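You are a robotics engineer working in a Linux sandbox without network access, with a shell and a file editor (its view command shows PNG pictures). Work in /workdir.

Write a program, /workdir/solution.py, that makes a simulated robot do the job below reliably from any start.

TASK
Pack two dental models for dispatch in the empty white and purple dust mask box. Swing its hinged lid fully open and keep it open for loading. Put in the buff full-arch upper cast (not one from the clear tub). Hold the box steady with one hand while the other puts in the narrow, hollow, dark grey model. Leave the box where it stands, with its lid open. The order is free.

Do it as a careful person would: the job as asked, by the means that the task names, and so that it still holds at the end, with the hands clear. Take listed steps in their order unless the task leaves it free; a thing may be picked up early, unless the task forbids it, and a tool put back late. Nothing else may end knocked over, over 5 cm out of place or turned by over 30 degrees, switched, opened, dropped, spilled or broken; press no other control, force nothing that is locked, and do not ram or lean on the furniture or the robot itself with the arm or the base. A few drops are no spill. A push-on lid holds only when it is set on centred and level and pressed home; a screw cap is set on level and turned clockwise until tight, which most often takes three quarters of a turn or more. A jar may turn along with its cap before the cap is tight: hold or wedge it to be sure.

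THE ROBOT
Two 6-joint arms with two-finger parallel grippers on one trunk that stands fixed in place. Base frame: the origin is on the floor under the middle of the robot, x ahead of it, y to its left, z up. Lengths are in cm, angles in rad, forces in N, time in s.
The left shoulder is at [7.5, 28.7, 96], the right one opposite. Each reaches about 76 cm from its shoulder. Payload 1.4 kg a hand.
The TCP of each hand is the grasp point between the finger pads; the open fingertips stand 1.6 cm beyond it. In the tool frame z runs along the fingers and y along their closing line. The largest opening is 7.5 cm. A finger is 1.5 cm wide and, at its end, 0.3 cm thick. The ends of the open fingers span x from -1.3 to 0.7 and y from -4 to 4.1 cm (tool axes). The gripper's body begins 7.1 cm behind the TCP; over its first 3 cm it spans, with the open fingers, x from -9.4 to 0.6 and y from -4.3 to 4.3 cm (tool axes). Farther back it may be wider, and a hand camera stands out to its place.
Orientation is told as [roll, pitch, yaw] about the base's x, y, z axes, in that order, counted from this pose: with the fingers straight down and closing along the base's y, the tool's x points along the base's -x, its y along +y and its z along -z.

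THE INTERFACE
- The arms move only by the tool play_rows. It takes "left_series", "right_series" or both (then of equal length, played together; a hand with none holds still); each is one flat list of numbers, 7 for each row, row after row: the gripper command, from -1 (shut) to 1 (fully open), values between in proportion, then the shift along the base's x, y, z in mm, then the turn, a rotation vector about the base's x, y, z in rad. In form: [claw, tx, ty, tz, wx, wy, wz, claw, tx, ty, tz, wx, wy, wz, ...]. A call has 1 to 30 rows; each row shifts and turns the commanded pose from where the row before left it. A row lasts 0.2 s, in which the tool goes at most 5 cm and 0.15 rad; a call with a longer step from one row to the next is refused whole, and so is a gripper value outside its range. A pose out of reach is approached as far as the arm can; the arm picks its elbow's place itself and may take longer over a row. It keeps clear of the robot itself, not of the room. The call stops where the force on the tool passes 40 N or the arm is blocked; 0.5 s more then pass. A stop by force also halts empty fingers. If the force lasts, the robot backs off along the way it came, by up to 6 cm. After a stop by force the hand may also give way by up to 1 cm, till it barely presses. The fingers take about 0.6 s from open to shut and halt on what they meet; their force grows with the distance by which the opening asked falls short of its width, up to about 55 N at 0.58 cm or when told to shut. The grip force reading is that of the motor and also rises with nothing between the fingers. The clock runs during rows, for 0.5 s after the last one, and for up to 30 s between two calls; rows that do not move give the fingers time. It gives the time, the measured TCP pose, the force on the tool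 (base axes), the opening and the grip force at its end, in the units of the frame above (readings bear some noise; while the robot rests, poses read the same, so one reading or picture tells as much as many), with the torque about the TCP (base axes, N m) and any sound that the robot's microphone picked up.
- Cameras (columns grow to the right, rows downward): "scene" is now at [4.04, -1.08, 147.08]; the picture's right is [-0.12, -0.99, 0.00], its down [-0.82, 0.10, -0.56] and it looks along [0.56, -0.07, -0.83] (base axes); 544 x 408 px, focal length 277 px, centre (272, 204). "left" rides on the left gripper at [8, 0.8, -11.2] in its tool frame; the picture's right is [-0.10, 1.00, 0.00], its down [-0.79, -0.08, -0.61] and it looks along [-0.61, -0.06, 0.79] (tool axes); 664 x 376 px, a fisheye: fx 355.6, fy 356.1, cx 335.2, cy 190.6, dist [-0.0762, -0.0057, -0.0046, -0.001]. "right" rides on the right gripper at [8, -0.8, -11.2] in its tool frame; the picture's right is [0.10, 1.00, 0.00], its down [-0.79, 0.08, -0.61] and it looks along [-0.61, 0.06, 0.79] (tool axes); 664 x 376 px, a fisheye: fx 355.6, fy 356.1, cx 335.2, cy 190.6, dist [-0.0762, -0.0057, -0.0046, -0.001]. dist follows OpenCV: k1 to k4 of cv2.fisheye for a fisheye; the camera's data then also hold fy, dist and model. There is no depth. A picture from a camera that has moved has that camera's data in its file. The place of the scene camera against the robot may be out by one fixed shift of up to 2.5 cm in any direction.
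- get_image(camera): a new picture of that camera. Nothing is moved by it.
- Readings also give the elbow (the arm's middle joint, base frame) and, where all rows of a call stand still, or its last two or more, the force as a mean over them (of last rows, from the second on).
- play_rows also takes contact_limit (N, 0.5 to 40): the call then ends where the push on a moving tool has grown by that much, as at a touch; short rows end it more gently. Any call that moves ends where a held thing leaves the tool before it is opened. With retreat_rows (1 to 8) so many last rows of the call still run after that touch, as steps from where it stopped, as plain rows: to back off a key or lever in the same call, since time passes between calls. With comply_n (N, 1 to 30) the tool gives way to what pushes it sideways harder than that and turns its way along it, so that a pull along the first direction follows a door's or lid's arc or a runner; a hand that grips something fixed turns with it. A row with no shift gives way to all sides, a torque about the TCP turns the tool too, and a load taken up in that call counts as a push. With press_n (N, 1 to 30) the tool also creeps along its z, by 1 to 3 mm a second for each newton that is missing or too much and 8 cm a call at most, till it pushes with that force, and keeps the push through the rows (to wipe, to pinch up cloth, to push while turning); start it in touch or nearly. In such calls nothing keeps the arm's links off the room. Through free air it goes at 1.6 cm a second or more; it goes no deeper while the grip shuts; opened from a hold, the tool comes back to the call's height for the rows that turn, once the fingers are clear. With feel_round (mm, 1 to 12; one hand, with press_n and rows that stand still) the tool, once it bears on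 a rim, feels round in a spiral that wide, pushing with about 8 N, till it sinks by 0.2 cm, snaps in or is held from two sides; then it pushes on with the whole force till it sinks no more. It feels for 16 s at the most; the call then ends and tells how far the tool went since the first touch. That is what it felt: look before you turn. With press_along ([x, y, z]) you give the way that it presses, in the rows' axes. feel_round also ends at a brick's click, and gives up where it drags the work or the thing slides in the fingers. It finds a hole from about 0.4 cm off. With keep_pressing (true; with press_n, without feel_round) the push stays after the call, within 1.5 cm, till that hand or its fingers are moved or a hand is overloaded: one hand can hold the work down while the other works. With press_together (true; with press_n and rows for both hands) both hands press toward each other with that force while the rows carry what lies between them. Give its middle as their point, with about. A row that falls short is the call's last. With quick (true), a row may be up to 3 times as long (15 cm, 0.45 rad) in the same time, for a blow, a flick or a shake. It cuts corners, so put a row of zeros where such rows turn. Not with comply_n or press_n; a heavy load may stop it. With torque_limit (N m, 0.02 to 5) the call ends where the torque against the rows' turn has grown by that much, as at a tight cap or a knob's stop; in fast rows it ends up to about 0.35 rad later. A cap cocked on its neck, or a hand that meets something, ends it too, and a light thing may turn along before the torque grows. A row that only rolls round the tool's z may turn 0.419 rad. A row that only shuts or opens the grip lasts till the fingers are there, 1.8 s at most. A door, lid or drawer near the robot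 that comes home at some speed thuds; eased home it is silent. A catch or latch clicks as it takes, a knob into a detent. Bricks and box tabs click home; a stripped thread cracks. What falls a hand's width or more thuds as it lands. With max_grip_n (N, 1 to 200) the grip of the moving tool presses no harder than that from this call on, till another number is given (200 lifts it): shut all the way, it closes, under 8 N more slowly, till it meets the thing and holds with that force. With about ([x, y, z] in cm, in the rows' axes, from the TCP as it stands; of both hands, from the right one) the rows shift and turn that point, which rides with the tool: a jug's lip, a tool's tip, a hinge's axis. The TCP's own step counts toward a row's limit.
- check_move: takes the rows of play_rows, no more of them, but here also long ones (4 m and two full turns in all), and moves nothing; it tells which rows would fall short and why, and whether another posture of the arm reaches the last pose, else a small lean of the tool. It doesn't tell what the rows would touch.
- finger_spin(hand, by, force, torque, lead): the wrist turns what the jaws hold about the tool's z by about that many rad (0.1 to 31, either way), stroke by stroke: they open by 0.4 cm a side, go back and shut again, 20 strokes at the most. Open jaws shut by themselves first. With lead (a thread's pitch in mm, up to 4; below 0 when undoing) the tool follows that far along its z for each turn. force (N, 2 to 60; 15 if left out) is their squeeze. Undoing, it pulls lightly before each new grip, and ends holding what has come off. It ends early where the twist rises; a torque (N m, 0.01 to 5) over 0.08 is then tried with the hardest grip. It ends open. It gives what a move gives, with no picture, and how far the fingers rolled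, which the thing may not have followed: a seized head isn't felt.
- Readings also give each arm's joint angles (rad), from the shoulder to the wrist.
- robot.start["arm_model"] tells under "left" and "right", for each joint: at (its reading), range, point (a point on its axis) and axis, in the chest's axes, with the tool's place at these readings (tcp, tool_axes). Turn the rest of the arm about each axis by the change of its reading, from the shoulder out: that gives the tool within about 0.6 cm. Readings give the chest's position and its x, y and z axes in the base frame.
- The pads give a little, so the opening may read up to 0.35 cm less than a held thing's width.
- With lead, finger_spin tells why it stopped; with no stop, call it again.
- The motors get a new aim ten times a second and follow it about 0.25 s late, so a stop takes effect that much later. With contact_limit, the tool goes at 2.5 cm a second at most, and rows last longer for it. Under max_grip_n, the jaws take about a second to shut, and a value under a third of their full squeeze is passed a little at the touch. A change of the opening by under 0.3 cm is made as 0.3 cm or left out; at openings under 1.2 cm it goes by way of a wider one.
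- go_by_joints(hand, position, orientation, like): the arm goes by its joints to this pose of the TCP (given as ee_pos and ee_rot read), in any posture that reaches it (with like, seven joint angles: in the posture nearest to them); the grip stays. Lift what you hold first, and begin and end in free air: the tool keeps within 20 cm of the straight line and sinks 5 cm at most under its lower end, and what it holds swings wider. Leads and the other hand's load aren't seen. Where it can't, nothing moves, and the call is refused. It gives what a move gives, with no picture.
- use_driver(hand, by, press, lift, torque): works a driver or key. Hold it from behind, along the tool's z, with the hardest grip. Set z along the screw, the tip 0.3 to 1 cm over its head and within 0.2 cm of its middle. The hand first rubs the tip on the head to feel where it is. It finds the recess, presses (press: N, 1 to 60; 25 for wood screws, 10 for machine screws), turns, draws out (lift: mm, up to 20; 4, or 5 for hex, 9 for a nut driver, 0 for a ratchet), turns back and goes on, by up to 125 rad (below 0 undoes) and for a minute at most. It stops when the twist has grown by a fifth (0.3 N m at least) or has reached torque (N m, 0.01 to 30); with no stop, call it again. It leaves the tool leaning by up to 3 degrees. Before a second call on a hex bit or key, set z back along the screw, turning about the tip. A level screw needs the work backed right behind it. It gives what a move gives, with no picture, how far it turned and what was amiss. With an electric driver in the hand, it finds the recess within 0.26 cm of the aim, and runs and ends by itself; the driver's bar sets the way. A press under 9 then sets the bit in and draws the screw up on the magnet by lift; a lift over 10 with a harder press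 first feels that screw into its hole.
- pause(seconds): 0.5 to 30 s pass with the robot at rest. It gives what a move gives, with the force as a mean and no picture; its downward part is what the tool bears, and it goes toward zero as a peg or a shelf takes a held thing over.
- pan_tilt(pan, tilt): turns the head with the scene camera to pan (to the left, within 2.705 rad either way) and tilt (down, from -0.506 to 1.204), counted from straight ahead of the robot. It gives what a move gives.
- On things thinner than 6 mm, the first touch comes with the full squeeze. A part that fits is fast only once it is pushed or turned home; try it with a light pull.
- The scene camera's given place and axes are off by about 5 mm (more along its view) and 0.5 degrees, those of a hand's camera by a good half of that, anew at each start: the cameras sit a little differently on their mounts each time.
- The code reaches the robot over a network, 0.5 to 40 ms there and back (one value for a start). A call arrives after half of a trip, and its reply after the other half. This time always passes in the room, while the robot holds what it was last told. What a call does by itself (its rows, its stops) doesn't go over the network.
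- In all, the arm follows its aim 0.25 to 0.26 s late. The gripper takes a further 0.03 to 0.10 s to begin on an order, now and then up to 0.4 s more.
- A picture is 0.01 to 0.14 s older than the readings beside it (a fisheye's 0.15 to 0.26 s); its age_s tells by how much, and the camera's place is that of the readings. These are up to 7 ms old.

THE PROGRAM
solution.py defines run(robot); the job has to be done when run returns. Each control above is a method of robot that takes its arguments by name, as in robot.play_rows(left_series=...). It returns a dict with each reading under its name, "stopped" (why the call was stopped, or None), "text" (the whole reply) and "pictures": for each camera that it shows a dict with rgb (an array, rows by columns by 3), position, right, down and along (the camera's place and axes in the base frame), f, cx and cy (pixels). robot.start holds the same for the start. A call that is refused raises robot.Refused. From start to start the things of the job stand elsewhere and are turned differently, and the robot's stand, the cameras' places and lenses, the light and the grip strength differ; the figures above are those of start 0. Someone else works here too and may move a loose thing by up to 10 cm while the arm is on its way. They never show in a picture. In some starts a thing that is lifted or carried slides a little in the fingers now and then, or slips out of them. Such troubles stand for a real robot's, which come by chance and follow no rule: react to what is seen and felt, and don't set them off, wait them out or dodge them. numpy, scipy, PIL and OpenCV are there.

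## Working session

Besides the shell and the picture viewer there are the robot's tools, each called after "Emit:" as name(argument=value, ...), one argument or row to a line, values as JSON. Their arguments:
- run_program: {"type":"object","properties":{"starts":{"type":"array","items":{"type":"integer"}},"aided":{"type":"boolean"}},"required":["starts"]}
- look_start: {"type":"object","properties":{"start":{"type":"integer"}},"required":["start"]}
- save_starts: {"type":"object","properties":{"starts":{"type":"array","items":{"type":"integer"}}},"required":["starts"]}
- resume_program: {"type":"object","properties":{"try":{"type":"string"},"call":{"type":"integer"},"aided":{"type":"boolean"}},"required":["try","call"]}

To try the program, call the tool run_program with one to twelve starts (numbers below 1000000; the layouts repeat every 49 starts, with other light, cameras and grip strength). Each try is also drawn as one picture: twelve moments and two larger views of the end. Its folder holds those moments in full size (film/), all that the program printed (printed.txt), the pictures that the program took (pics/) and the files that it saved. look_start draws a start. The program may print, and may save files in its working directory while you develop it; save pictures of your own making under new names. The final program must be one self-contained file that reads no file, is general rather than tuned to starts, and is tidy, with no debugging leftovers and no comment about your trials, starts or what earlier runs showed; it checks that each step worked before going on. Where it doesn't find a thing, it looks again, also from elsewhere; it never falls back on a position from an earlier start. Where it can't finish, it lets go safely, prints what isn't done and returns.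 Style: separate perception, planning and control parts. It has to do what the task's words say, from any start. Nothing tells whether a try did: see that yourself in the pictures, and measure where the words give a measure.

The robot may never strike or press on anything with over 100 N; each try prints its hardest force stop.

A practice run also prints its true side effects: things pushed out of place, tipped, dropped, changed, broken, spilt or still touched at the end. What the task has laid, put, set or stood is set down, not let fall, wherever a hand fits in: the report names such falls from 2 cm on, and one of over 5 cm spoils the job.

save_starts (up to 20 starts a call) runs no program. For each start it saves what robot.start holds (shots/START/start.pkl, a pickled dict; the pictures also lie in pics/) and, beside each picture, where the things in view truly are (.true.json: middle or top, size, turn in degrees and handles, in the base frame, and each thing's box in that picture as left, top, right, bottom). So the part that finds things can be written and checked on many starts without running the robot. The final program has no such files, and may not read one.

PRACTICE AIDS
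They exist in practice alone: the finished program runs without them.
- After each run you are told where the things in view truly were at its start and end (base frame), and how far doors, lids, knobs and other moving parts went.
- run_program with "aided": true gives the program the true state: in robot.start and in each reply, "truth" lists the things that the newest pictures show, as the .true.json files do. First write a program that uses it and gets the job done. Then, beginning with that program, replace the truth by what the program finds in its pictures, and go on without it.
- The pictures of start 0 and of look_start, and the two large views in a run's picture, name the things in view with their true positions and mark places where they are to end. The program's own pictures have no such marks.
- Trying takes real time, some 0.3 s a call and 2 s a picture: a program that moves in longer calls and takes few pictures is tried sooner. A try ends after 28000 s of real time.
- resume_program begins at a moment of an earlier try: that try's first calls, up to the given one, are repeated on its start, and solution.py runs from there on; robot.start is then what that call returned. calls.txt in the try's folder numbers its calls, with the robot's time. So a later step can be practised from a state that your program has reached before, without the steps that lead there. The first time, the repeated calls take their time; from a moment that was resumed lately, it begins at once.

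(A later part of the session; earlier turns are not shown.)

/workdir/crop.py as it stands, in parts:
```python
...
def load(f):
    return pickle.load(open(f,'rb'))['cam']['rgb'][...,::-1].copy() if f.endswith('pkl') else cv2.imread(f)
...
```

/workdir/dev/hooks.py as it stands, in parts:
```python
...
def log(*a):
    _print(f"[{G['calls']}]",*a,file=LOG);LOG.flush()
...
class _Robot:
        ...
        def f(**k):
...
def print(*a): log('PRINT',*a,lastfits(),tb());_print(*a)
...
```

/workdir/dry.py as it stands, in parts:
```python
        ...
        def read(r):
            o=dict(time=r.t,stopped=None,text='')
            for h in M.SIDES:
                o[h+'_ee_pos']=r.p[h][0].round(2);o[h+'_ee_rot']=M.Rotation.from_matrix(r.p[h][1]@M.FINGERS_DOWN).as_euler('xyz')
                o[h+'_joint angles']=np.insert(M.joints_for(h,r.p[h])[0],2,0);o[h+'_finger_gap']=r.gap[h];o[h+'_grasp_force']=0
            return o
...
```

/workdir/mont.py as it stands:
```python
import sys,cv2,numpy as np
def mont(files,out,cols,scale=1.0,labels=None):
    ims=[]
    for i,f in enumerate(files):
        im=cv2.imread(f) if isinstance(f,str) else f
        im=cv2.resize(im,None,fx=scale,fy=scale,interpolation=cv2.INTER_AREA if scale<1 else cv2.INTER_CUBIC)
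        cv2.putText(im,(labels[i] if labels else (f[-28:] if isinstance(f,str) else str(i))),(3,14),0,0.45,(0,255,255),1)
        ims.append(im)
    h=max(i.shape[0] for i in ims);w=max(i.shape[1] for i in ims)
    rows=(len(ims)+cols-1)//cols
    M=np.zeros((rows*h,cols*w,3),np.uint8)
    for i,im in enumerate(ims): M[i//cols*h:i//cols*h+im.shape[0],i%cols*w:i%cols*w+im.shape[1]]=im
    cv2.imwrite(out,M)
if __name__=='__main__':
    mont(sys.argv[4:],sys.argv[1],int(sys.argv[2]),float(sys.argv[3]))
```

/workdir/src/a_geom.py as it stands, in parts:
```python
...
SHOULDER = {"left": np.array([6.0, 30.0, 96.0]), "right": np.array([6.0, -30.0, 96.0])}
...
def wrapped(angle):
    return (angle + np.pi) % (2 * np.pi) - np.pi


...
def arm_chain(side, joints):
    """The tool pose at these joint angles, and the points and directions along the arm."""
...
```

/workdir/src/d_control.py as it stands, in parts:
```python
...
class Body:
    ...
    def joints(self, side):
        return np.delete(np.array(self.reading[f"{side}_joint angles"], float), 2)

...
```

```bash
cd /workdir && sed -n 300,581p src/c_plan.py
```

```text
                press = unit(press - UP * down[:, None])
                cost += shortfall(slope, 0.2, 0.0) + shortfall(angle_between(press, -away), 0.3, 0.65) + 0.3 * down ** 2
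            else:
                cost += shortfall(slope, 0.27, 0.1) + shortfall(angle_between(press + 0.1 * UP, -away), 0.42, 0.75)
                cost += shortfall(HALF_WIDTH - point[:, 1], 6.5, 3.0)
            contacts[side] = Contact(pose, point, press, away)
            lids = np.concatenate([0 * angle, angle / 2, angle])
            poses = compose(room.box.pose, stacked([shifted(contacts[side].following(share * angle), press * 0.2)
                                                    for share in (0, 0.5, 1)]))
            cost += over_poses(room.cost(side, poses, 0.0, 0.9, 0.3, hand_cloud(0.0, 1.3), lids,
                                         {"walls": -3.5, "lid": -3.5}), len(rows))
            bulks.append(room.bulk(side, room.posture(side, poses)[0], 0.0))
        cost += over_poses(shortfall(apart(*bulks), 3.5, 1.5), len(rows))
        return cost, lambda total: Crack({side: Contact(first(c.pose), c.point[0], c.press[0], c.away[0])
                                          for side, c in contacts.items()}, float(angle[0]), total)

    pairs = [("front", "hinge"), ("head", "foot"), ("head", "hinge"), ("foot", "hinge")]
    low, high = [0.35] + 2 * ([-1, 0.6, 0] + AXES_LOW), [0.8] + 2 * ([1, 3, 1.6] + AXES_HIGH)
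    return best_of([Search(lambda rows, edges=dict(zip(SIDES, pair[::order])): trial(rows, edges), low, high, rng)
                    for pair in pairs for order in (1, -1)], 45)


@dataclass(frozen=True)
class Stroke:
    """A fingertip's way under the lid (box frame), with the poses at which it comes in and leaves."""
    side: str
    entry: tuple
    poses: list
    leave: tuple
    angle: float
    cost: float


def under_lid(axes, spot, angle):
    """Shut fingers whose tip lies over a spot of the lid and that just touch its underside.

    Gives the pose in the box's frame, and how far the fingers would wedge against the lid's edges.
    """
    lid = lid_pose(angle)
    axes = transposed(lid[1]) @ axes
    place = np.pad(spot, ((0, 0), (0, 1))) - turned(axes, TIP)
    fingers = hand_cloud(0.0, 0.5)
    x, y, z = coordinates((place, axes), fingers.centres[fingers.centres[:, 2] > -3.6])
    beyond = np.maximum(np.maximum(np.abs(x) - HALF_LENGTH, -y - LID_DEPTH), 0)
    top = (z - 2.5 * beyond).max(1)
    wedge = (z - 0.6 * beyond).max(1) - top
    return compose(lid, (place - UP * top[:, None], axes)), wedge


def plan_stroke(room, rng):
    """One fingertip swings the lid as far toward its stop as it can."""
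    room = replace(room, arms=None)
    begin, full = room.box.lid, LID_STOP + 0.06

    def way(rows, side, count):
        shares = np.linspace(0, 1, count)[:, None]
        angles = begin + shares * (rows[:, 0] - begin)
        values = (rows[:, 1:6] + shares[..., None] * (rows[:, 6:11] - rows[:, 1:6])).reshape(-1, 5)
        axes = about(2, -room.box.yaw) @ room.axes(side, room.box.middle, values[:, 2:])
        return *under_lid(axes, values[:, :2], angles.ravel()), angles.ravel(), values[:, :2]

    def trial(rows, side):
        count = len(rows)
        poses, wedge, angles, spots = way(rows, side, 5)
        inset = np.minimum(HALF_LENGTH - np.abs(spots[:, 0]), spots[:, 1] + LID_DEPTH)
        cost = shortfall(wedge, 0.05, 1.2) + shortfall(inset, 1.9, 0.9) + shortfall(-spots[:, 1], 6.5, 3.5)
        cost += 0.002 * spots[:, 0] ** 2
        cost += room.cost(side, compose(room.box.pose, poses), 0.0, 1.0, 0.4, hand_cloud(0.0, 1.3), angles, {"lid": -3.6})
        ends = np.r_[:count, 4 * count:5 * count]
        clear = poses[0][ends] - 1.2 * lid_pose(angles[ends])[1][..., 2], poses[1][ends]
        cost = over_poses(cost, count) + 1.5 * (full - rows[:, 0]) + 0.3 * (rows[:, 0] < full - 0.04)
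        cost += over_poses(room.cost(side, compose(room.box.pose, clear), 0.0, 0.7, 0.3, hand_cloud(0.0, 1.3), angles[ends]), count)
        cost += 0.1 * ((rows[:, 6:11] - rows[:, 1:6]) ** 2 * [0.3, 0.3, 1, 1, 1]).sum(1)

        def result(total):
            steps = way(rows, side, 3 + int((rows[0, 0] - begin) / 0.07))[0]
            return Stroke(side, (clear[0][0], clear[1][0]), list(zip(*steps)), (clear[0][1], clear[1][1]), rows[0, 0], total)

        return cost, result

    low = [min(begin + 0.35, full - 0.01)] + 2 * ([-8.5, -8.5] + AXES_LOW)
    high = [full] + 2 * ([8.5, -3.5] + AXES_HIGH)
    steady = rng.uniform(low, high, (400, 11))
    steady[:, 6:] = steady[:, 1:6]
    return best_of([Search(lambda rows, side=side: trial(rows, side), low, high, rng, seeds=[half])
                    for side in SIDES for half in (steady[:200], steady[200:])], 40)


# ---------------------------------------------------------------- the models

@dataclass(frozen=True)
class Move:
    """A pose at which the fingers shut or open, and the straight way out from it."""
    pose: tuple
    out: np.ndarray


@dataclass(frozen=True)
class Transfer:
    """A pick in the thing's frame, the thing's pose in the tool's frame, and a place in the box's frame."""
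    pick: Move
    held: tuple
    width: float
    place: Move
    fall: float
    cost: float


def way_out(axes, upright):
    """A direction between straight back and straight up that runs along the pads."""
    direction = UP * upright[:, None] - axes[..., 2] * (1 - upright[:, None])
    return unit(direction - axes[..., 1] * (direction * axes[..., 1]).sum(-1, keepdims=True))


PICK_LOW, PICK_HIGH = AXES_LOW + [-1.0, -1.0, 0, 0], AXES_HIGH + [1.0, 0.8, 1, 1]
PLACE_LOW, PLACE_HIGH = AXES_LOW + [-7.5, -3.0, 0.1, 0], AXES_HIGH + [7.5, 3.0, 4.5, 1]


def picking(room, side, shape, rows):
    """Grasps of a thing: their cost, the move, the thing's pose in the hand once gripped, and its width there."""
    thing = room.things[shape]
    axes = room.axes(side, thing[0], rows[:, :3])
    ends = carried(thing, shape.grips)
    spans = ends[:, 1] - ends[:, 0]
    alike = axes[..., 1] @ unit(spans).T
    index = np.minimum(rows[:, 6] * len(spans), len(spans) - 1).astype(int)
    span = spans[index] * np.sign(alike[np.arange(len(rows)), index])[:, None]
    middle = ends[index].mean(1)
    spot = PAD_SPOT + np.stack([rows[:, 3], 0 * rows[:, 3], rows[:, 4]], 1)
    pose = middle - turned(axes, spot), axes
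    x, _, z = np.moveaxis(carried(inverse(pose), ends[index]), -1, 0)
    low, high, _ = finger_section(z)
    cost = shortfall(np.min([FINGER[0, 0] - z, x - low, high - x], axis=(0, 2)), 0.8, 0.1)
    swing = np.cross(unit(span), axes[..., 1])
    cost += shortfall(angle_between(span, axes[..., 1]), 0.03, 0.45) + 0.08 * np.linalg.norm(middle - thing[0], axis=1)
    turn = rotation(swing)
    held = compose(inverse(pose), (middle + turned(turn, thing[0] - middle), turn @ thing[1]))
    out = way_out(axes, rows[:, 5])
    poses = stacked([shifted(pose, out * step) for step in (0, 2.0, 4.5)])
    cost += over_poses(room.cost(side, poses, shape.gap, 0.85, 0.4, hand_cloud(shape.gap, 1.2)), len(rows))
    return cost + shortfall(out[:, 2], 0.8, 0.4), Move(pose, out), held, np.linalg.norm(span, axis=1)


def placing(room, side, shape, held, gap, rows):
    """Ways to set a held thing down in the box: their cost, the move, and how far the thing then settles."""
    room = room.without(shape)
    centre = carried(room.box.pose, np.pad(rows[:, 3:5], ((0, 0), (0, 1))))
    axes = room.axes(side, centre, rows[:, :3])
    turn = axes @ held[1]
    centre[:, 2] += CARD + rows[:, 5] - (turn[:, 2] @ shape.skin.T).min(1)
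    pose = centre - turned(axes, held[0]), axes
    out = way_out(axes, rows[:, 6])
    steps = (0, 2.0, 4.5, 8.0)
    cost = over_poses(room.cost(side, stacked([shifted(pose, out * step) for step in steps]), gap, 1.0, 0.4,
                                hand_cloud(gap, 1.1)), len(rows))
    skin = stacked([(centre + out * step, turn) for step in steps])
    gaps = room.gaps(skin, Cloud(shape.skin, np.zeros(1, np.float32)))
    gaps.pop("bench")
    x, y, z = coordinates(compose(inverse(room.box.pose), skin), shape.skin)
    gaps["walls"] = corner_distance(np.minimum(HALF_LENGTH - np.abs(x), HALF_WIDTH - np.abs(y)) - CARD, z - RIM)
    cost += over_poses(crowding(gaps, 1.0, 0.35), len(rows))
    fall = centre[:, 2] - BENCH_Z - CARD - Shape.MIDDLE
    cost += 0.15 * fall + 1.5 * shortfall(fall, 1.2, 3.8) + 0.4 * np.clip(fall - 1.2, 0, 3) + 0.2 * (1 - turn[:, 2, 2])
    return cost + shortfall(out[:, 2], 0.7, 0.4), Move(pose, out), fall


def release_gap(width):
    return min(round(2 * (width + 0.9)) / 2, FULL_GAP)


def in_frame(frame, move):
    """The first of many moves, seen from a frame."""
    back = inverse(frame)
    return Move(compose(back, first(move.pose)), back[1] @ move.out[0])


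def plan_transfer(room, side, shape, rng, spot=None):
    """A grasp of a thing together with its place in the box, near a spot along the box where one is wished."""
    gap = release_gap(np.linalg.norm(np.diff(shape.grips[0], axis=0)))

    def trial(rows):
        pick_cost, pick, held, width = picking(room, side, shape, rows[:, :7])
        place_cost, place, fall = placing(room, side, shape, held, gap, rows[:, 7:])
        cost = pick_cost + place_cost + (0 if spot is None else 0.12 * np.abs(rows[:, 10] - spot))
        return cost, lambda total: Transfer(in_frame(room.things[shape], pick), first(held), float(width[0]),
                                            in_frame(room.box.pose, place), float(fall[0]), total)

    searches = []
    for low, high in ((-2.0, 0.0), (0.0, 2.0)):
        bounds = (PICK_LOW[:2] + [low] + PICK_LOW[3:], PICK_HIGH[:2] + [high] + PICK_HIGH[3:])
        grasps = Search(lambda rows: picking(room, side, shape, rows), *bounds, rng).advance(10).rows
        for _ in range(2):
            seeds = np.hstack([grasps.repeat(4, 0), rng.uniform(PLACE_LOW, PLACE_HIGH, (4 * len(grasps), 7))])
            searches.append(Search(trial, PICK_LOW + PLACE_LOW, PICK_HIGH + PLACE_HIGH, rng, 48, [seeds]))
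    return best_of(searches, 50)


def plan_place(room, side, shape, transfer, rng, spot=None):
    """A fresh place in the box for a thing that is already held."""
    def trial(rows):
        cost, place, fall = placing(room, side, shape, repeated(transfer.held, len(rows)), release_gap(transfer.width), rows)
        cost = cost + (0 if spot is None else 0.12 * np.abs(rows[:, 3] - spot))
        return cost, lambda total: replace(transfer, place=in_frame(room.box.pose, place), fall=float(fall[0]), cost=total)

    return best_of([Search(trial, PLACE_LOW, PLACE_HIGH, rng, 48) for _ in range(4)], 30)


# ---------------------------------------------------------------- steadying the box

@dataclass(frozen=True)
class Hold:
    """A pinch of a wall, or with no gap a press on its rim (box frame)."""
    move: Move
    gap: float
    cost: float


def plan_holds(room, side, rng, needed):
    """The best pinch and presses on each free wall, best first, keeping out of a needed space (balls)."""

    def judged(name, rows, pose, gap, cost, touch):
        pose = compose(room.box.pose, pose)
        out = way_out(pose[1], rows[:, -1]) if gap else np.broadcast_to(UP, pose[0].shape)
        poses = stacked([shifted(pose, out * step) for step in (0, 2.0, 4.0)])
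        cost = cost + over_poses(room.cost(side, poses, gap, 0.9, 0.4, hand_cloud(gap, 1.1), touch=touch), len(rows))
        cost += shortfall(EDGES[name][2] * (1 - np.abs(rows[:, 0])), 2.0, 0.8)
        intrusion = np.maximum(4 - apart(room.bulk(side, room.posture(side, pose)[0], gap), needed), 0)
        return cost + 0.3 * intrusion, lambda _: Hold(in_frame(room.box.pose, Move(pose, out)), gap, float(cost[0]))

    def pinch(name, rows):
        point = edge_point(name, rows[:, 0] * EDGES[name][2]) - UP * rows[:, 1:2] - EDGES[name][0] * CARD / 2
        axes = about(2, -room.box.yaw) @ room.axes(side, carried(room.box.pose, point), rows[:, 2:5])
        askew = np.arccos(np.abs(axes[..., 1] @ EDGES[name][0]).clip(0, 1))
        cost = shortfall(askew, 0.0, 0.13) + shortfall(rows[:, 1], 1.0, 0.3)
        return judged(name, rows, (point - turned(axes, PAD_SPOT), axes), PINCH_GAP, cost, None)

    def press(name, sign, rows):
        point = edge_point(name, rows[:, 0] * EDGES[name][2]) - UP * CARD
        axes = about(2, -room.box.yaw) @ room.axes(side, carried(room.box.pose, point), rows[:, 2:5])
        pose, slope, cost = lean_on_edge(point, sign * EDGES[name][0], axes, rows[:, 1])
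        return judged(name, rows, pose, 0.0, cost + shortfall(slope, 1.0, 0.75) + 1.5, {"walls": -3.5})

    trials = [trial for name in ("front", "head", "foot")
              for trial in (partial(pinch, name), partial(press, name, 1), partial(press, name, -1))]
    searches = [Search(trial, [-1, 0.3] + AXES_LOW + [0], [1, 2.0] + AXES_HIGH + [1], rng, 40).advance(60) for trial in trials]
    return [search.result() for search in sorted(searches, key=lambda search: search.cost)]


@dataclass(frozen=True)
class Roles:
    """The hand that carries a thing and its plan, and how the other hand steadies the box, if it does."""
    side: str
    transfer: Transfer
    hold: Hold = None

    @property
    def cost(self):
        return self.transfer.cost + (self.hold.cost if self.hold else 0)


def plan_roles(room, shape, rng, steadied, spot=None):
    """Share out the work of putting a thing into the box."""
    def posture(side, move):
        return room.posture(side, compose(room.box.pose, move.pose))[0]

    best = None
    for side in sorted(SIDES, key=lambda side: np.linalg.norm(room.things[shape][0] - SHOULDER[side])):
        alone = plan_transfer(room, side, shape, rng, spot)
        holds = [None]
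        if steadied:
            holds = plan_holds(room, OTHER[side], rng, room.bulk(side, posture(side, alone.place), shape.gap))[:4]
        for hold in holds:
            roles = Roles(side, alone, hold)
            if best and roles.cost > best.cost - 0.5:
                continue
            if hold:
                arms = {**room.arms, OTHER[side]: (posture(OTHER[side], hold.move), hold.gap)}
                roles = Roles(side, plan_transfer(replace(room, arms=arms), side, shape, rng, spot), hold)
            best = roles if best is None or roles.cost < best.cost else best
        if best.cost < 1.5:
            break
    return best
```

```bash
cd /workdir && cat src/b_things.py; cat build.py; cat dev/hooks.py; cat lg.sh
```

```text
# ---------------------------------------------------------------- the models and the clutter

def ramp(value, low, high):
    return np.clip((value - low) / (high - low), 0, 1)


def disc(radius):
    return cv2.getStructuringElement(cv2.MORPH_ELLIPSE, (2 * int(radius) + 1,) * 2)


@dataclass(frozen=True)
class Find:
    """A thing's pose, how well its outline fits the picture, and how much of it was in sight."""
    pose: tuple
    fit: float
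    in_sight: float


class Top:
    """A picture redrawn on a level plane through the models' middles, with colours against the bare bench."""
    LEVEL = BENCH_Z + Shape.MIDDLE

    def __init__(self, view, offset, box, low, high, step):
        camera = view.camera(offset)
        self.eye, self.low, self.step = camera[0], np.array(low, float), step
        xs, ys = (np.arange(a, b, step) for a, b in zip(low, high))
        self.places = np.stack(np.meshgrid(xs, ys, [self.LEVEL]), -1)[:, :, 0]
        colours = view.sample(np.dstack([view.light, view.red, view.blue, ~view.own]), view.pixels(self.places, camera))
        local = compose(inverse(box.pose), camera)
        on_box = box_surface(local[0], unit(self.places - self.eye) @ box.pose[1], box.lid)[1] > 0
        hidden = cv2.dilate(np.uint8(on_box), disc(0.7 / step))
        self.free = (colours[..., 3] > 0.99) & (hidden == 0) & ((self.places - self.eye) @ camera[1][:, 2] > 1)
        light, self.red, self.blue = np.moveaxis(colours[..., :3] - self._bare_bench(colours[..., :3]), -1, 0)
        self.shade = -light

    def cells(self, points):
        """Where points show on the plane, as (column, row)."""
        scale = (self.eye[2] - self.LEVEL) / np.maximum(self.eye[2] - points[..., 2:], 0.5)
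        return (self.eye[:2] + (points[..., :2] - self.eye[:2]) * scale - self.low) / self.step

    def _bare_bench(self, colours):
        """The colour that the bench would have at each place with nothing on it."""
        skip = max(1, round(1.0 / self.step))
        coarse, free = colours[::skip, ::skip], self.free[::skip, ::skip]
        bright = ndimage.percentile_filter(np.where(free, coarse[..., 0], -9), 85, 15)
        plain = free & (coarse[..., 0] > bright - 0.35) & (coarse[..., 0] > -0.8)
        for width, slack in ((7, 0.15), (4, 0.07), (3, 0.0)):
            weight = plain[..., None] + 1e-6 * free[..., None] + 1e-12
            bare = (ndimage.gaussian_filter(coarse * weight, (width, width, 0), truncate=8)
                    / ndimage.gaussian_filter(weight, (width, width, 0), truncate=8))
            plain = free & (np.abs(coarse - bare) < [0.25, slack, slack]).all(-1)
        return cv2.resize(np.float32(bare), None, fx=skip, fy=skip)[:len(colours), :colours.shape[1]]

    def likeness(self, shape):
        """How much each place has the colour of a thing, from 0 to 1."""
        red, blue = (cv2.GaussianBlur(channel, (0, 0), 0.1 / self.step) for channel in (self.red, self.blue))
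        if shape is CAST:
            nearby = cv2.dilate(cv2.GaussianBlur(-blue * self.free, (0, 0), 0.4 / self.step), disc(1.0 / self.step))
            return ramp(-blue / np.clip(nearby, 0.3, 0.5), 0.38, 0.55) * ramp(red, -0.06, 0.0) * self.free
        grey = ramp(blue - red, 0.42, 0.3) * ramp(red + blue, 0.55, 0.4) * ramp(blue, -0.2, -0.1)
        return ramp(self.shade, 0.15, 0.3) * ramp(red + blue + 0.09 * self.shade, 0.08, 0.14) * grey * self.free

    def silhouette(self, shape, pose, corner, size):
        rings = np.round((self.cells(carried(pose, shape.corners)) - corner) * 8).astype(np.int32)
        image = np.zeros(size, np.uint8)
        following = np.roll(rings, -1, axis=1)
        for side in np.stack([rings[:-1], following[:-1], following[1:], rings[1:]], 2).reshape(-1, 4, 2):
            cv2.fillConvexPoly(image, side, 1, cv2.LINE_8, 3)
        for ring in rings[[0, -1]]:
            cv2.fillPoly(image, [ring], 1, cv2.LINE_8, 3)
        return image

    def finds(self, shape):
        """The thing's best pose in each patch of its colour and size, best first."""
        likeness = self.likeness(shape)
        patches = cv2.morphologyEx(np.uint8(likeness > 0.5), cv2.MORPH_OPEN, disc(0.35 / self.step))
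        count, labels, stats, middles = cv2.connectedComponentsWithStats(cv2.morphologyEx(patches, cv2.MORPH_CLOSE, disc(0.3 / self.step)))
        found = [self._fit(shape, likeness, labels == k, middles[k]) for k in range(1, count)
                 if 5 < stats[k, cv2.CC_STAT_AREA] * self.step ** 2 < 90]
        return sorted(found, key=lambda find: -find.fit)

    def _fit(self, shape, likeness, patch, middle):
        reach = int(8 / self.step)
        corner = np.maximum(np.round(middle).astype(int) - reach, 0)
        window = np.s_[corner[1]:corner[1] + 2 * reach, corner[0]:corner[0] + 2 * reach]
        free = np.float32(self.free[window])
        seen = np.float32(np.maximum(likeness[window], patch[window] * 0.8) * cv2.dilate(np.uint8(patch[window]), disc(2.0 / self.step)))

        def posed(rest, x, y, yaw):
            return compose((np.array([x, y, BENCH_Z]), about(2, yaw)), shape.rests[rest])

        def overlap(rest, values):
            image = self.silhouette(shape, posed(rest, *values), corner, free.shape)
            both, drawn = (seen * image).sum(), (free * image).sum()
            in_sight = drawn / max(image.sum(), 1)
            return both / (seen.sum() + drawn - both) - 0.15 * (1 - in_sight) - 0.04 * (rest > 0), in_sight

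        def climb(rest, values, steps):
            best = overlap(rest, values)[0]
            for step in steps:
                for change in np.vstack([np.eye(3), -np.eye(3)]) * [step, step, step / 2.5]:
                    while (score := overlap(rest, values + change)[0]) > best:
                        best, values = score, values + change
            return best, rest, values

        x, y = self.low + middle * self.step
        guesses = [(overlap(rest, (x, y, yaw))[0], rest, np.array([x, y, yaw]))
                   for rest in range(len(shape.rests)) for yaw in np.arange(0, 2 * np.pi, np.pi / 8)]
        guesses.sort(key=lambda guess: -guess[0])
        guesses = [guess for guess in guesses if guess[1] == 0][:4] + [guess for guess in guesses if guess[1]][:6]
        climbs = sorted((climb(*guess[1:], (0.5, 0.25)) for guess in guesses), key=lambda result: -result[0])
        fit, rest, values = max((climb(*result[1:], (0.15, 0.08, 0.05)) for result in climbs[:3]), key=lambda result: result[0])
        return Find(posed(rest, *values), float(fit), float(overlap(rest, values)[1]))

    @cached_property
    def strewn(self):
        """The patches, numbered, where something other than the bare bench shows beyond its front edge."""
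        detail = np.abs(self.shade - cv2.GaussianBlur(self.shade, (0, 0), 0.6 / self.step)) > 0.05
        busy = cv2.GaussianBlur(np.float32(detail & self.free), (0, 0), 1.0 / self.step) > 0.5
        odd = self.free & ((np.hypot(self.red, self.blue) > 0.13) | (self.shade > 0.6) | busy)
        lines = np.flatnonzero(((detail | odd)[:, self.places[0, :, 0] < 45]).mean(0) > 0.55)
        odd[:, :lines.max(initial=0) + int(1.5 / self.step)] = False
        odd = cv2.morphologyEx(np.uint8(odd), cv2.MORPH_OPEN, disc(0.6 / self.step))
        return ndimage.label(ndimage.binary_fill_holes(cv2.morphologyEx(odd, cv2.MORPH_CLOSE, disc(1.2 / self.step))))[0]

    def alone(self, shape, find):
        """How much of the patch that a find lies in is the thing itself: little for a part of a jar or a heap."""
        image = self.silhouette(shape, find.pose, 0, self.free.shape)
        patch = np.isin(self.strewn, np.setdiff1d(self.strewn[image > 0], [0])) | (image > 0)
        return float((patch & (cv2.dilate(image, disc(1.2 / self.step)) > 0)).sum() / max(patch.sum(), 1))

    def best_find(self, shape, box):
        """The likeliest find in a picture of the whole bench: one that fits, stands alone and is near the box."""
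        def merit(find):
            remote = max(np.linalg.norm(find.pose[0] - box.middle) - 35, 0)
            return find.fit + 0.6 * self.alone(shape, find) - 0.025 * remote

        find = max(self.finds(shape), key=merit, default=None)
        return find if find and merit(find) > 1.15 else None

    def clutter(self, box, things):
        """A distance field of all else on the bench, each taken to stand as tall as its outline allows."""
        tall = self.strewn > 0
        for number in range(1, self.strewn.max() + 1):
            patch = self.strewn == number
            is_cloth = patch.sum() * self.step ** 2 > 90 and np.percentile(self.blue[patch], 40) > 0.2
            tall &= ~(patch & is_cloth)
        corner = np.array([*self.low - 4, BENCH_Z - 4.5])
        spots = corner + np.moveaxis(np.indices((*np.ceil(np.array(tall.shape[::-1]) * self.step + 8).astype(int), 22)), 0, -1)
        rows_columns = np.moveaxis(self.cells(spots[:, :, 5:14])[..., ::-1], -1, 0)
        shows, hidden = (ndimage.map_coordinates(np.uint8(mask), rows_columns, order=0) > 0 for mask in (tall, ~self.free))
        standing = np.logical_and.accumulate(shows | hidden, axis=2)
        solid = np.zeros(spots.shape[:3], bool)
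        solid[:, :, 5:14] = np.logical_or.accumulate((standing & shows)[..., ::-1], axis=2)[..., ::-1]
        x, y, _ = np.moveaxis(carried(inverse(box.pose), spots[:, :, 0]), -1, 0)
        solid[corner_distance(np.abs(x) - HALF_LENGTH, np.abs(y) - HALF_WIDTH) < 3.0] = False
        for position, _ in things.values():
            solid[np.linalg.norm(spots[:, :, 0, :2] - position[:2], axis=-1) < 6.5] = False
        return Field(solid, corner, 1.0) if solid.any() else None


def seen_in_box(view, offset, box, shape):
    """Where a thing shows on the box's floor (base frame), or None."""
    step = 0.2
    xs, ys = (np.arange(0.6 - half, half - 0.6, step) for half in (HALF_LENGTH, HALF_WIDTH))
    places = np.stack(np.meshgrid(xs, ys, [Shape.MIDDLE + 0.5]), -1)[:, :, 0]
    camera = compose(inverse(box.pose), view.camera(offset))
    rays = places - camera[0]
    light, blue, free = np.moveaxis(view.sample(np.dstack([view.light, view.blue, ~view.own]), view.pixels(places, camera)), -1, 0)
    free = (free > 0.99) & (box_surface(camera[0], unit(rays), box.lid)[0] > np.linalg.norm(rays, axis=-1))
    free = ndimage.binary_erosion(free, iterations=2, border_value=1)
    if not free.any():
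        return None
    alike = blue < -0.25 if shape is CAST else (light < np.percentile(light[free], 85) - 0.8) & (blue > -0.1)
    alike = cv2.morphologyEx(np.uint8(alike & free), cv2.MORPH_OPEN, disc(0.4 / step)) > 0
    return carried(box.pose, places[alike].mean(0)[None])[0] - 0.5 * UP if alike.sum() * step ** 2 > 3 else None
import sys,glob
s=''.join(open(f).read() for f in sorted(glob.glob('/workdir/src/[a-e]*.py')))
for f in sys.argv[1:]: s+=open(f'/workdir/dev/{f}.py').read()
open('/workdir/solution.py','w').write(s);compile(s,'s','exec');print(len(s.split('\n')),'lines')

# ---- dev hooks
import pickle,time,traceback
np.set_printoptions(precision=2,suppress=True,linewidth=200)
LOG=open('log.txt','w');G={'n':0,'truth':{},'calls':0,'job':None}
def log(*a):
    _print(f"[{G['calls']}]",*a,file=LOG);LOG.flush()
def _truth(o):
    for t in o.get('truth') or []: G['truth'][t['name']]=t
class _Robot:
    def __init__(s,r): s.r=r;s.start=r.start;s.Refused=r.Refused;_truth(r.start)
    def __getattr__(s,n):
        def f(**k):
            o=getattr(s.r,n)(**k);G['calls']+=1;_truth(o)
            ex=[l for l in o.get('text','').split('\n') if l and not l.startswith(('time','left','right','chest','head','truth'))]
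            if n=='play_rows' and (ex or o['stopped']): log('  NOTE',str(ex)[:300],o['stopped'])
            if G.get('watch') and n=='play_rows': log('   lift',tb(),G['truth']['dust mask box']['centre'][2],o['left_ee_pos'],o['right_ee_pos'])
            if n=='get_image':
                G['n']+=1;c=k['camera'];j=G['job']
                pickle.dump(dict(cam=o['pictures'][c],name=c,read={k:v for k,v in j.body.reading.items() if k not in('pictures','truth')},truth=dict(G['truth']),
                  box=None if j.box is None else (j.box.x,j.box.y,j.box.yaw,j.box.lid),off={h:(o.shift,o.turn) for h,o in dict(j.offsets,scene=j.head_offset).items()},mounts=j.mounts,things={k.name:v for k,v in j.things.items()}),open(f"snap{G['n']:02d}_{c}.pkl",'wb'))
            return o
        return f
def tb():
    b=G['truth'].get('dust mask box');l=G['truth'].get('dust mask box lid')
    return f"TRUE {b['centre'][:2]} {b['yaw']} t{b['tilt']} lid {l['now']}" if b and l else ''
def fb(b): return f"box {b.x:.1f} {b.y:.1f} {np.degrees(b.yaw):.0f} lid {np.degrees(b.lid):.0f}"
def fo(o): return f"{o.shift}{np.degrees(o.turn).round(1)}"
def wrap(owner,name,after):
    old=getattr(owner,name) if owner else globals()[name]
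    def new(*a,**k):
        t=time.time();r=old(*a,**k);m=after(r,*a,**k)
        if m: log(name,m,f'({time.time()-t:.0f}s)')
        return r
    setattr(owner,name,new) if owner else globals().__setitem__(name,new)
_fit=BoxFitter.fit
def fit(s,*a,**k):
    r=_fit(s,*a,**k);G.setdefault('fits',[]).append(r);return r
BoxFitter.fit=fit
def lastfits():
    F=G.pop('fits',[]);F=sorted(F,key=lambda s:-s.support*s.share)[:2];return ' '.join(f'<{f.support:.0f} {f.share:.2f} d{f.doubt:.2f} l{np.degrees(f.box.lid):.0f}>' for f in F)
def tt(shape):
    t=G['truth'].get({CAST:'buff upper cast',MODEL:'hollow printed model'}[shape]);return f"TRUE {t['centre']} {t['yaw']} t{t['tilt']}" if t else ''
def fp(p): return f"{p[0].round(1)} {np.degrees(np.arctan2(p[1][1,0],p[1][0,0])):.0f} up{p[1][2,2]:.1f}"
def fth(j): return ' '.join(k.name[0]+fp(p) for k,p in j.things.items())
wrap(Worker,'calibrate',lambda r,j:f"{fb(j.box)} {tb()} L{fo(j.offsets['left'])} R{fo(j.offsets['right'])} H{j.head_offset.shift} {lastfits()} "+fth(j))
wrap(Worker,'survey',lambda r,j:f"#{G['n']} {fb(j.box)} {tb()} {lastfits()} {fth(j)} | {tt(CAST)} {tt(MODEL)}")
wrap(Worker,'sight_box',lambda r,j,side,*a,**k:f"#{G['n']} {side[0]} {fb(j.box)} {tb()} {fo(j.offsets[side])} {lastfits()}")
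wrap(Worker,'sight_thing',lambda r,j,side,shape,*a:f"#{G['n']} {side[0]} {r} {fp(j.things[shape]) if r else ''} {tt(shape)}")
wrap(Worker,'sight_in_box',lambda r,j,side,shape,*a:f"#{G['n']} {side[0]} {r} {tt(shape)} {tb()}")
wrap(None,'plan_roles',lambda r,room,shape,*a:f"{shape.name} {r.side[0]} {r.cost:.1f} "+(f"{'pinch' if r.hold.gap else 'press'} {r.hold.cost:.1f}" if r.hold else ''))
wrap(Job,'steady',lambda r,j,*a:tb())
_print=print
def print(*a): log('PRINT',*a,lastfits(),tb());_print(*a)
JL=[]
_pl=Body._play
def pl(s,rows,**k):
    q0={h:s.joints(h) for h in rows}
    try: _pl(s,rows,**k)
    finally:
        for h in rows: JL.append((G['calls'],h,q0[h],joints_for(h,s.arms[h].aim)[0],s.joints(h),s.arms[h].heading.copy(),s.arms[h].sag.copy(),len(rows[h])))
Body._play=pl
_cr=Job.crack_lid
def cr(s):
    G['crack']=True
    try: _cr(s)
    finally: G['crack']=False
Job.crack_lid=cr
_fo=Body.follow
def fol(s,ways,pace=3.5,free=True):
    global ROWS_PER_CALL
    G['watch']=G.get('crack') and pace in(.5,.7)
    if G['watch'] and SPLIT: ROWS_PER_CALL=3
    try: _fo(s,ways,pace,free)
    finally: ROWS_PER_CALL=30;G['watch']=False
Body.follow=fol
SPLIT=False
wrap(None,'plan_path',lambda r,room,side,*a:r[1]>1 and f"{side[0]} cost {r[1]:.1f}")
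wrap(None,'plan_look',lambda r,room,side,*a:r[1]>3 and f"{side[0]} cost {r[1]:.1f}")
wrap(None,'plan_crack',lambda c,*a:f"{c.cost:.2f} ang {np.degrees(c.angle):.0f} "+' '.join(f"{k.point[:2].round(1)} b{np.degrees(np.arcsin(k.away[2])):.0f}" for k in c.contacts.values()))
wrap(None,'plan_stroke',lambda c,*a:f"{c.side[0]} {c.cost:.2f} ->{np.degrees(c.angle):.0f}")
for n in('plan_transfer','plan_place'): wrap(None,n,lambda c,room,side,shape,*a,**k:f"{side[0]} {shape.name} {c.cost:.2f} fall {c.fall:.1f} at {fp(compose(c.place.pose,c.held))}")
wrap(None,'plan_holds',lambda H,*a:' '.join(f"{'pinch' if h.gap else 'press'} {h.cost:.1f} {h.move.pose[0][:2].round()}" for h in H[:3]))
wrap(Body,'set_gap',lambda r,b,gaps,force=200,*a:force<100 and ' '.join(f"{h[0]} gap {b.gap(h)} F {b.reading[h+'_grasp_force']}" for h in gaps))
def _ferr(r,b,ways,pace=0,free=True):
    E={h:tip_of(b.pose(h))-tip_of(pose_at(h,w[-1])) for h,w in ways.items()}
    if VERBOSE or (not free and G.get('crack')) or max(np.linalg.norm(e) for e in E.values())>1.0: return ' '.join(f"{h[0]} {e}" for h,e in E.items())
wrap(Body,'follow',_ferr)
VERBOSE=False
_init=Job.__init__
def init(s,r): _init(s,r);G['job']=s
Job.__init__=init
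_run=run
def run(robot):
    try: _run(_Robot(robot))
    except Exception:
        log(traceback.format_exc());print(traceback.format_exc()[-600:])
    pickle.dump(JL,open('joints.pkl','wb'))
    log('END',G['job'].body.reading['time'])
#!/bin/bash
# lg.sh run [pattern-to-drop]
sed -E 's/ \([0-9]+s\)$//; s/TRUE /T/g; s/  +/ /g; s/\[ /[/g; s/sight_/s_/; s/plan_/p_/; s/\.0([], ])/\1/g' runs/$1/log.txt | grep -Ev "${2:- follow |lift|p_transfer|p_holds}" | cut -c1-${3:-210}
```

```bash
cd /workdir && ./lg.sh runs/014_start3 | head -120; ls runs/014_start3
```

```text
calls.txt
film
film.png
joints.pkl
log.txt
pics
printed.txt
snap01_scene.pkl
snap02_left.pkl
snap03_right.pkl
snap04_scene.pkl
snap05_left.pkl
snap06_right.pkl
snap07_scene.pkl
snap08_left.pkl
snap09_scene.pkl
snap10_scene.pkl
snap11_left.pkl
snap12_left.pkl
snap13_left.pkl
snap14_left.pkl
snap15_left.pkl
snap16_scene.pkl
snap17_right.pkl
snap18_left.pkl
snap19_left.pkl
snap20_scene.pkl
snap21_right.pkl
snap22_left.pkl
snap23_left.pkl
snap24_left.pkl
snap25_left.pkl
snap26_left.pkl
snap27_scene.pkl
solution.pysed: can't read runs/runs/014_start3/log.txt: No such file or directory
```

```bash
cd /workdir && ./lg.sh 014_start3 | head -120; cat dev/verb.py dev/split.py; ls dev
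```

```text
[12] calibrate box 60.8 -3.9 174 lid 0 T[60.4, -3.8] 175 t0 lid -0 L[0.65 -0.36 0.69][5. -1.5 -3.7] R[0.04 0.56 -0.98][-2.5 -3.5 1.2] H[-0.56 -0.3 -0.68] <288 1.08 d0.01 l-0> <287 1.07 d0.13 l0> b[48.1 -22.5 75
[12] p_crack 0.00 ang 41 [7.4 -4.6] b17 [6.4 4.6] b13
[15] s_box #5 l box 60.8 -3.9 174 lid 0 T[60.4, -3.8] 175 t0 lid -0 [0.18 -0.17 0.02][5.6 -1.6 -3.8] <62 0.98 d0.13 l-1>
[17] s_box #6 r box 60.8 -3.9 174 lid 0 T[60.4, -3.8] 175 t0 lid -0 [0.5 0.14 -0.71][-2.6 -2.2 1.2] <88 0.70 d0.17 l-1>
[39] survey #7 box 61 -3.9 177 lid 47 T[60.6, -4.1] 176 t0 lid 43.9 <175 0.88 d0.15 l39> <177 0.85 d0.14 l44> b[48.1 -22.5 75.3] 157 up1 d[46.1 7. 75.3] -24 up1 | T[47.4, -22.2, 75.4] 160 t0 T[46.3, 7.2, 75.4] 
[39] p_stroke l 0.00 ->113
[42] s_box #9 l box 61 -4 176 lid 45 T[60.6, -4.1] 176 t0 lid 43.9 [0.26 -0.2 0.13][5.5 -1.6 -3.8] <180 0.91 d0.14 l45> <109 0.62 d0.37 l44>
[48] survey #10 box 61 -4.2 178 lid 110 T[60.5, -4.3] 177 t0 lid 110 <234 0.97 d0.14 l108> <234 0.97 d0.14 l110> b[47.9 -22.5 75.3] 158 up1 d[46.2 7.1 75.3] -21 up1 | T[47.4, -22.2, 75.4] 160 t0 T[46.3, 7.2, 75
[48] p_roles dark model l 2.2 pinch 0.0
[48] p_roles buff cast l 1 
[52] s_thing #11 l True [47. -21.2 75.3] 157 up1 T[47.4, -22.2, 75.4] 160 t0
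[54] s_thing #12 l True [47.1 -22. 75.3] 158 up1 T[47.4, -22.2, 75.4] 160 t0
[57] set_gap l gap 5.05 F 26.2
[58] p_path l cost 1.9
[61] s_box #13 l box 61 -4.2 178 lid 110 T[60.5, -4.3] 177 t0 lid 110 [1.26 -0.14 0.19][2.7 -4.1 -4.4] <143 0.81 d0.12 l110>
[68] s_in_box #14 l True T[59.3, -5.4, 75.8] 142 t0 T[60.5, -4.4] 177 t0 lid 110.0
[70] s_in_box #15 l True T[59.3, -5.4, 75.8] 142 t0 T[60.5, -4.4] 177 t0 lid 110.0
[73] survey #16 box 61 -4.3 178 lid 108 T[60.5, -4.4] 177 t0 lid 110 <216 0.92 d0.14 l110> <210 0.90 d0.15 l108> d[46.2 6.9 75.3] -21 up1 b[61.5 -7.2 75.3] 139 up1 | T[59.3, -5.4, 75.8] 142 t0 T[46.3, 7.2, 75.4
[73] p_roles dark model l 2.8 press 1.5
[75] s_box #17 r box 61 -4.3 178 lid 108 T[60.5, -4.4] 177 t0 lid 110 [0.31 -0.05 -0.32][-4.2 -0.8 1.6] <286 0.93 d0.06 l108>
[78] steady T[60.6, -4.4] 177 t0 lid 110.0
[81] s_thing #18 l True [47. 7.5 75.2] 7 up-0.5 T[46.3, 7.2, 75.4] -23 t0
[84] s_thing #19 l False T[54.8, 10.7, 75.4] -29 t0
[84] PRINT Setback: the dark model is not where it was T[60.6, -4.4] 177 t0 lid 110.0
[89] survey #20 box 61 -4.3 178 lid 108 T[60.6, -4.4] 177 t0 lid 110 <213 0.91 d0.14 l110> <211 0.90 d0.15 l108> b[61.5 -7.2 75.3] 139 up1 d[54.9 10.7 75.3] -34 up1 | T[59.3, -5.4, 75.8] 142 t0 T[54.8, 10.7, 75
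[89] p_roles dark model l 3.2 press 1.5
[92] s_box #21 r box 61 -4.3 178 lid 110 T[60.6, -4.4] 177 t0 lid 110 [0.64 0.13 0.08][-4.4 -2. 2.2] <121 0.77 d0.14 l110>
[96] steady T[60.6, -4.4] 177 t0 lid 110.0
[99] s_thing #22 l True [55.1 10.7 75.3] -31 up1 T[54.8, 10.7, 75.4] -29 t0
[102] s_thing #23 l True [55.5 11.2 75.3] -32 up1 T[54.8, 10.7, 75.4] -29 t0
[106] set_gap l gap 3.2 F 17.8
[109] s_box #24 l box 60.5 -4.3 178 lid 110 T[60.6, -4.4] 177 t0 lid 110 [0.83 -0.18 0.14][4. -4. -4.] <77 0.70 d0.24 l110>
[120] s_in_box #25 l False T[64, -3.9, 75.8] -161 t0 T[60.5, -4.1] 178 t0 lid 110.0
[124] s_in_box #26 l True T[64, -3.9, 75.8] -161 t0 T[60.5, -4.1] 178 t0 lid 110.0
[127] survey #27 box 60.9 -4 179 lid 109 T[60.5, -4.1] 178 t0 lid 110 <176 0.83 d0.15 l109> <174 0.81 d0.15 l108> b[61.5 -6.9 75.3] 140 up1 d[67.5 -6.4 75.3] -162 up0.5 | T[59.2, -5.1, 75.8] 143 t0 T[64, -3.9, 
[127] END 402.3
VERBOSE=True
SPLIT=True
base.py
hooks.py
split.py
verb.py
x1.py
x2.py
x3.py
x4.py
x5.py
x6.py
x_joint.py
```

```bash
cd /workdir && cat t_j2.py; cat lib.py | head -40; ls runs | tail -8
```

```text
from lib import *
D=[]
for run in sys.argv[1:]:
    J=pickle.load(open(f'runs/{run}/joints.pkl','rb'));L=open(f'runs/{run}/log.txt').read()
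    import re
    touch={int(x) for x in re.findall(r'\[(\d+)\] +(?:lift|follow l \[[^\]]*\] r)',L)}
    for h in SIDES: D.append([(c in touch or np.abs(q-q0).max()<1e-3,h,q0,aim,q,hd,n) for c,hh,q0,aim,q,hd,sag,n in J if hh==h])
def ev(F,gain,decay=1):
    E={k:[] for k in('nudge','glide','travel')}
    for seq in D:
        sag=np.zeros(6)
        for skip,h,q0,aim,q,hd,n in seq:
            if skip: continue
            mv=np.abs(q-q0).max();k='travel' if mv>.35 else 'nudge' if n<=3 else 'glide'
            if k=='travel': sag=sag*decay
            res=wrapped(aim-q)-F*hd-sag
            E[k].append(tip_of(pose_at(h,q))-tip_of(pose_at(h,q+res)));sag=sag+gain*res
    return ' '.join(f"{k} {len(e)} {np.sqrt(np.mean(np.square(e),0)).round(2)} p90 {np.percentile(np.linalg.norm(e,axis=1),90):.2f}" for k,e in E.items())
for gain in(0,.15,.3,.6,1):
    for sc in(1,.8): print(gain,sc,ev(JOINT_FRICTION*sc,gain))
A=[(np.degrees(wrapped(aim-q)),hd,n,np.abs(q-q0).max()) for seq in D for skip,h,q0,aim,q,hd,n in seq if not skip]
for nm,f in(('nudge',lambda n,m:n<=3),('glide',lambda n,m:n>3 and m<.35),('travel',lambda n,m:m>=.35)):
    X=np.array([a[0] for a in A if f(*a[2:])]);H=np.array([a[1] for a in A if f(*a[2:])]);F=(X*H).mean(0);r=X-F*H;print(nm,'F',F,'mean',r.mean(0),'sd',r.std(0));
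print(np.corrcoef(r.T))
import glob,pickle,json,time,sys
for f in sorted(glob.glob('/workdir/src/[a-e]*.py')): exec(compile(open(f).read(),f,'exec'))
from mont import mont
np.set_printoptions(precision=2,suppress=True,linewidth=200)
def readpose(r,h): return np.array(r[h+'_ee_pos'],float),Rotation.from_euler('xyz',r[h+'_ee_rot']).as_matrix()@FINGERS_DOWN
def loadsnap(f,mount=np.zeros(3)):
    S=pickle.load(open(f,'rb'));h=S['name']
    v=View(S['cam']) if h=='scene' else View(S['cam'],readpose(S['read'],h),S['read'][h+'_finger_gap'],mount)
    b=S['truth'].get('dust mask box');l=S['truth'].get('dust mask box lid')
    return S,v,(Box(*b['centre'][:2],np.radians(b['yaw']),np.radians(l['now'])) if b and l else None)
def drawbox(v,s,im=None,col=(0,255,0),gain=1.3):
    if im is None:
        im=np.clip(v.rgb[...,::-1]*gain,0,255).astype(np.uint8)
        cs,_=cv2.findContours(v.own.astype(np.uint8),cv2.RETR_LIST,cv2.CHAIN_APPROX_NONE);cv2.drawContours(im,cs,-1,(255,255,0),1)
    f=BoxFitter(v);st=np.concatenate([[s.box.x,s.box.y,s.box.yaw,s.box.lid],s.offset.shift,s.offset.turn])
    P,cam,(px,_)=f._locate(st);r=box_surface(cam[0],unit(P-cam[0]),s.box.lid)[0]
    for p in px[r>np.linalg.norm(P-cam[0],axis=1)-.35]: cv2.circle(im,tuple(int(x) for x in np.round(p)),0 if v.tool is None else 1,col,-1)
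    return im
def layout(s):
    T={}
    for f in glob.glob(f'/workdir/shots/{s}/pics/*.true.json'):
        for t in json.load(open(f))['things']: T[t['name']]=t
    b=T['dust mask box'];return Box(*b['centre'][:2],np.radians(b['yaw'])),T
013_start1
013_start12
013_start22
013_start3
014_start1
014_start22
014_start3
015_start22
```

```bash
cd /workdir && cat > t_j3.py <<'E'
from lib import *
import re
R=[]
for run in sys.argv[1:]:
    J=pickle.load(open(f'runs/{run}/joints.pkl','rb'));L=open(f'runs/{run}/log.txt').read()
    touch={int(x) for x in re.findall(r'\[(\d+)\] +(?:lift|follow l \[[^\]]*\] r)',L)}
    for c,h,q0,aim,q,hd,sag,n in J:
        if c in touch: continue
        pose,l=arm_chain(h,q);hand=pose[0]+pose[1]@np.array([-3,0,-11.])
        r=lambda p:np.hypot(*(p-SHOULDER[h])[:2])
        R.append((run,h,np.degrees(wrapped(aim-q)),np.degrees(q-q0),hd,n,r(hand),r(l['elbow']),r(l['knuckle']),q))
for j in range(6):
    print('joint',j+1)
    for nm,f in(('short',lambda n:n<=4),('mid',lambda n:4<n<=12),('long',lambda n:n>12)):
        S=[x for x in R if abs(x[3][j])>.15 and np.sign(x[3][j])==x[4][j] and f(x[5])]
        y=np.array([x[2][j] for x in S]);h=np.array([x[4][j] for x in S])
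        g=np.array([[x[6],x[6],x[6]-x[7],x[6]-x[8],0,0][j] for x in S]);g0=g.mean();g=(g-g0)/10
        for X in (np.c_[1+0*h,h],np.c_[1+0*h,h,g,g*h]):
            c=np.linalg.lstsq(X,y,rcond=None)[0];print('  ',nm,len(S),f'g0 {g0:.0f}',c,f'sd {(y-X@c).std():.2f}',end='')
        print()
E
python t_j3.py 014_start1 014_start3 014_start22 015_start22
```

```text
joint 1
   short 74 g0 53 [-0.01  0.16] sd 0.13   short 74 g0 53 [-0.01  0.16 -0.01  0.02] sd 0.12
   mid 29 g0 56 [-0.03  0.23] sd 0.10   mid 29 g0 56 [-0.02  0.23  0.01 -0.07] sd 0.09
   long 95 g0 39 [-0.01  0.16] sd 0.19   long 95 g0 39 [-0.02  0.15  0.    0.01] sd 0.19
joint 2
   short 81 g0 52 [-0.14  0.72] sd 0.40   short 81 g0 52 [-0.18  0.74 -0.05  0.16] sd 0.35
   mid 46 g0 56 [-0.24  1.01] sd 0.42   mid 46 g0 56 [-0.25  1.02 -0.08  0.08] sd 0.42
   long 94 g0 41 [0.07 0.58] sd 0.29   long 94 g0 41 [-0.09  0.63 -0.03  0.13] sd 0.27
joint 3
   short 96 g0 30 [-0.   0.3] sd 0.55   short 96 g0 30 [-0.    0.31  0.32 -0.05] sd 0.54
   mid 41 g0 31 [0.06 0.25] sd 0.81   mid 41 g0 31 [ 0.06  0.25 -0.41  0.53] sd 0.77
   long 83 g0 26 [-0.01  0.27] sd 0.44   long 83 g0 26 [0.03 0.29 0.08 0.13] sd 0.43
joint 4
   short 97 g0 7 [-0.16  0.21] sd 0.59   short 97 g0 7 [-0.16  0.21 -0.26  0.04] sd 0.58
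   mid 44 g0 8 [-0.32  0.31] sd 0.58   mid 44 g0 8 [-0.32  0.31  0.44  0.4 ] sd 0.56
   long 100 g0 5 [-0.14  0.23] sd 0.39   long 100 g0 5 [-0.17  0.16 -0.36 -0.09] sd 0.37
joint 5
   short 96 g0 0 [0.02 0.27] sd 0.21   short 96 g0 0 [0.02 0.27 0.   0.  ] sd 0.21
   mid 38 g0 0 [-0.04  0.27] sd 0.15   mid 38 g0 0 [-0.04  0.27  0.    0.  ] sd 0.15
   long 91 g0 0 [-0.12  0.23] sd 0.27   long 91 g0 0 [-0.12  0.23  0.    0.  ] sd 0.27
joint 6
   short 88 g0 0 [-0.05  0.15] sd 0.25   short 88 g0 0 [-0.05  0.15  0.    0.  ] sd 0.25
   mid 38 g0 0 [-0.07  0.25] sd 0.22   mid 38 g0 0 [-0.07  0.25  0.    0.  ] sd 0.22
   long 102 g0 0 [-0.02  0.27] sd 0.31   long 102 g0 0 [-0.02  0.27  0.    0.  ] sd 0.31
```

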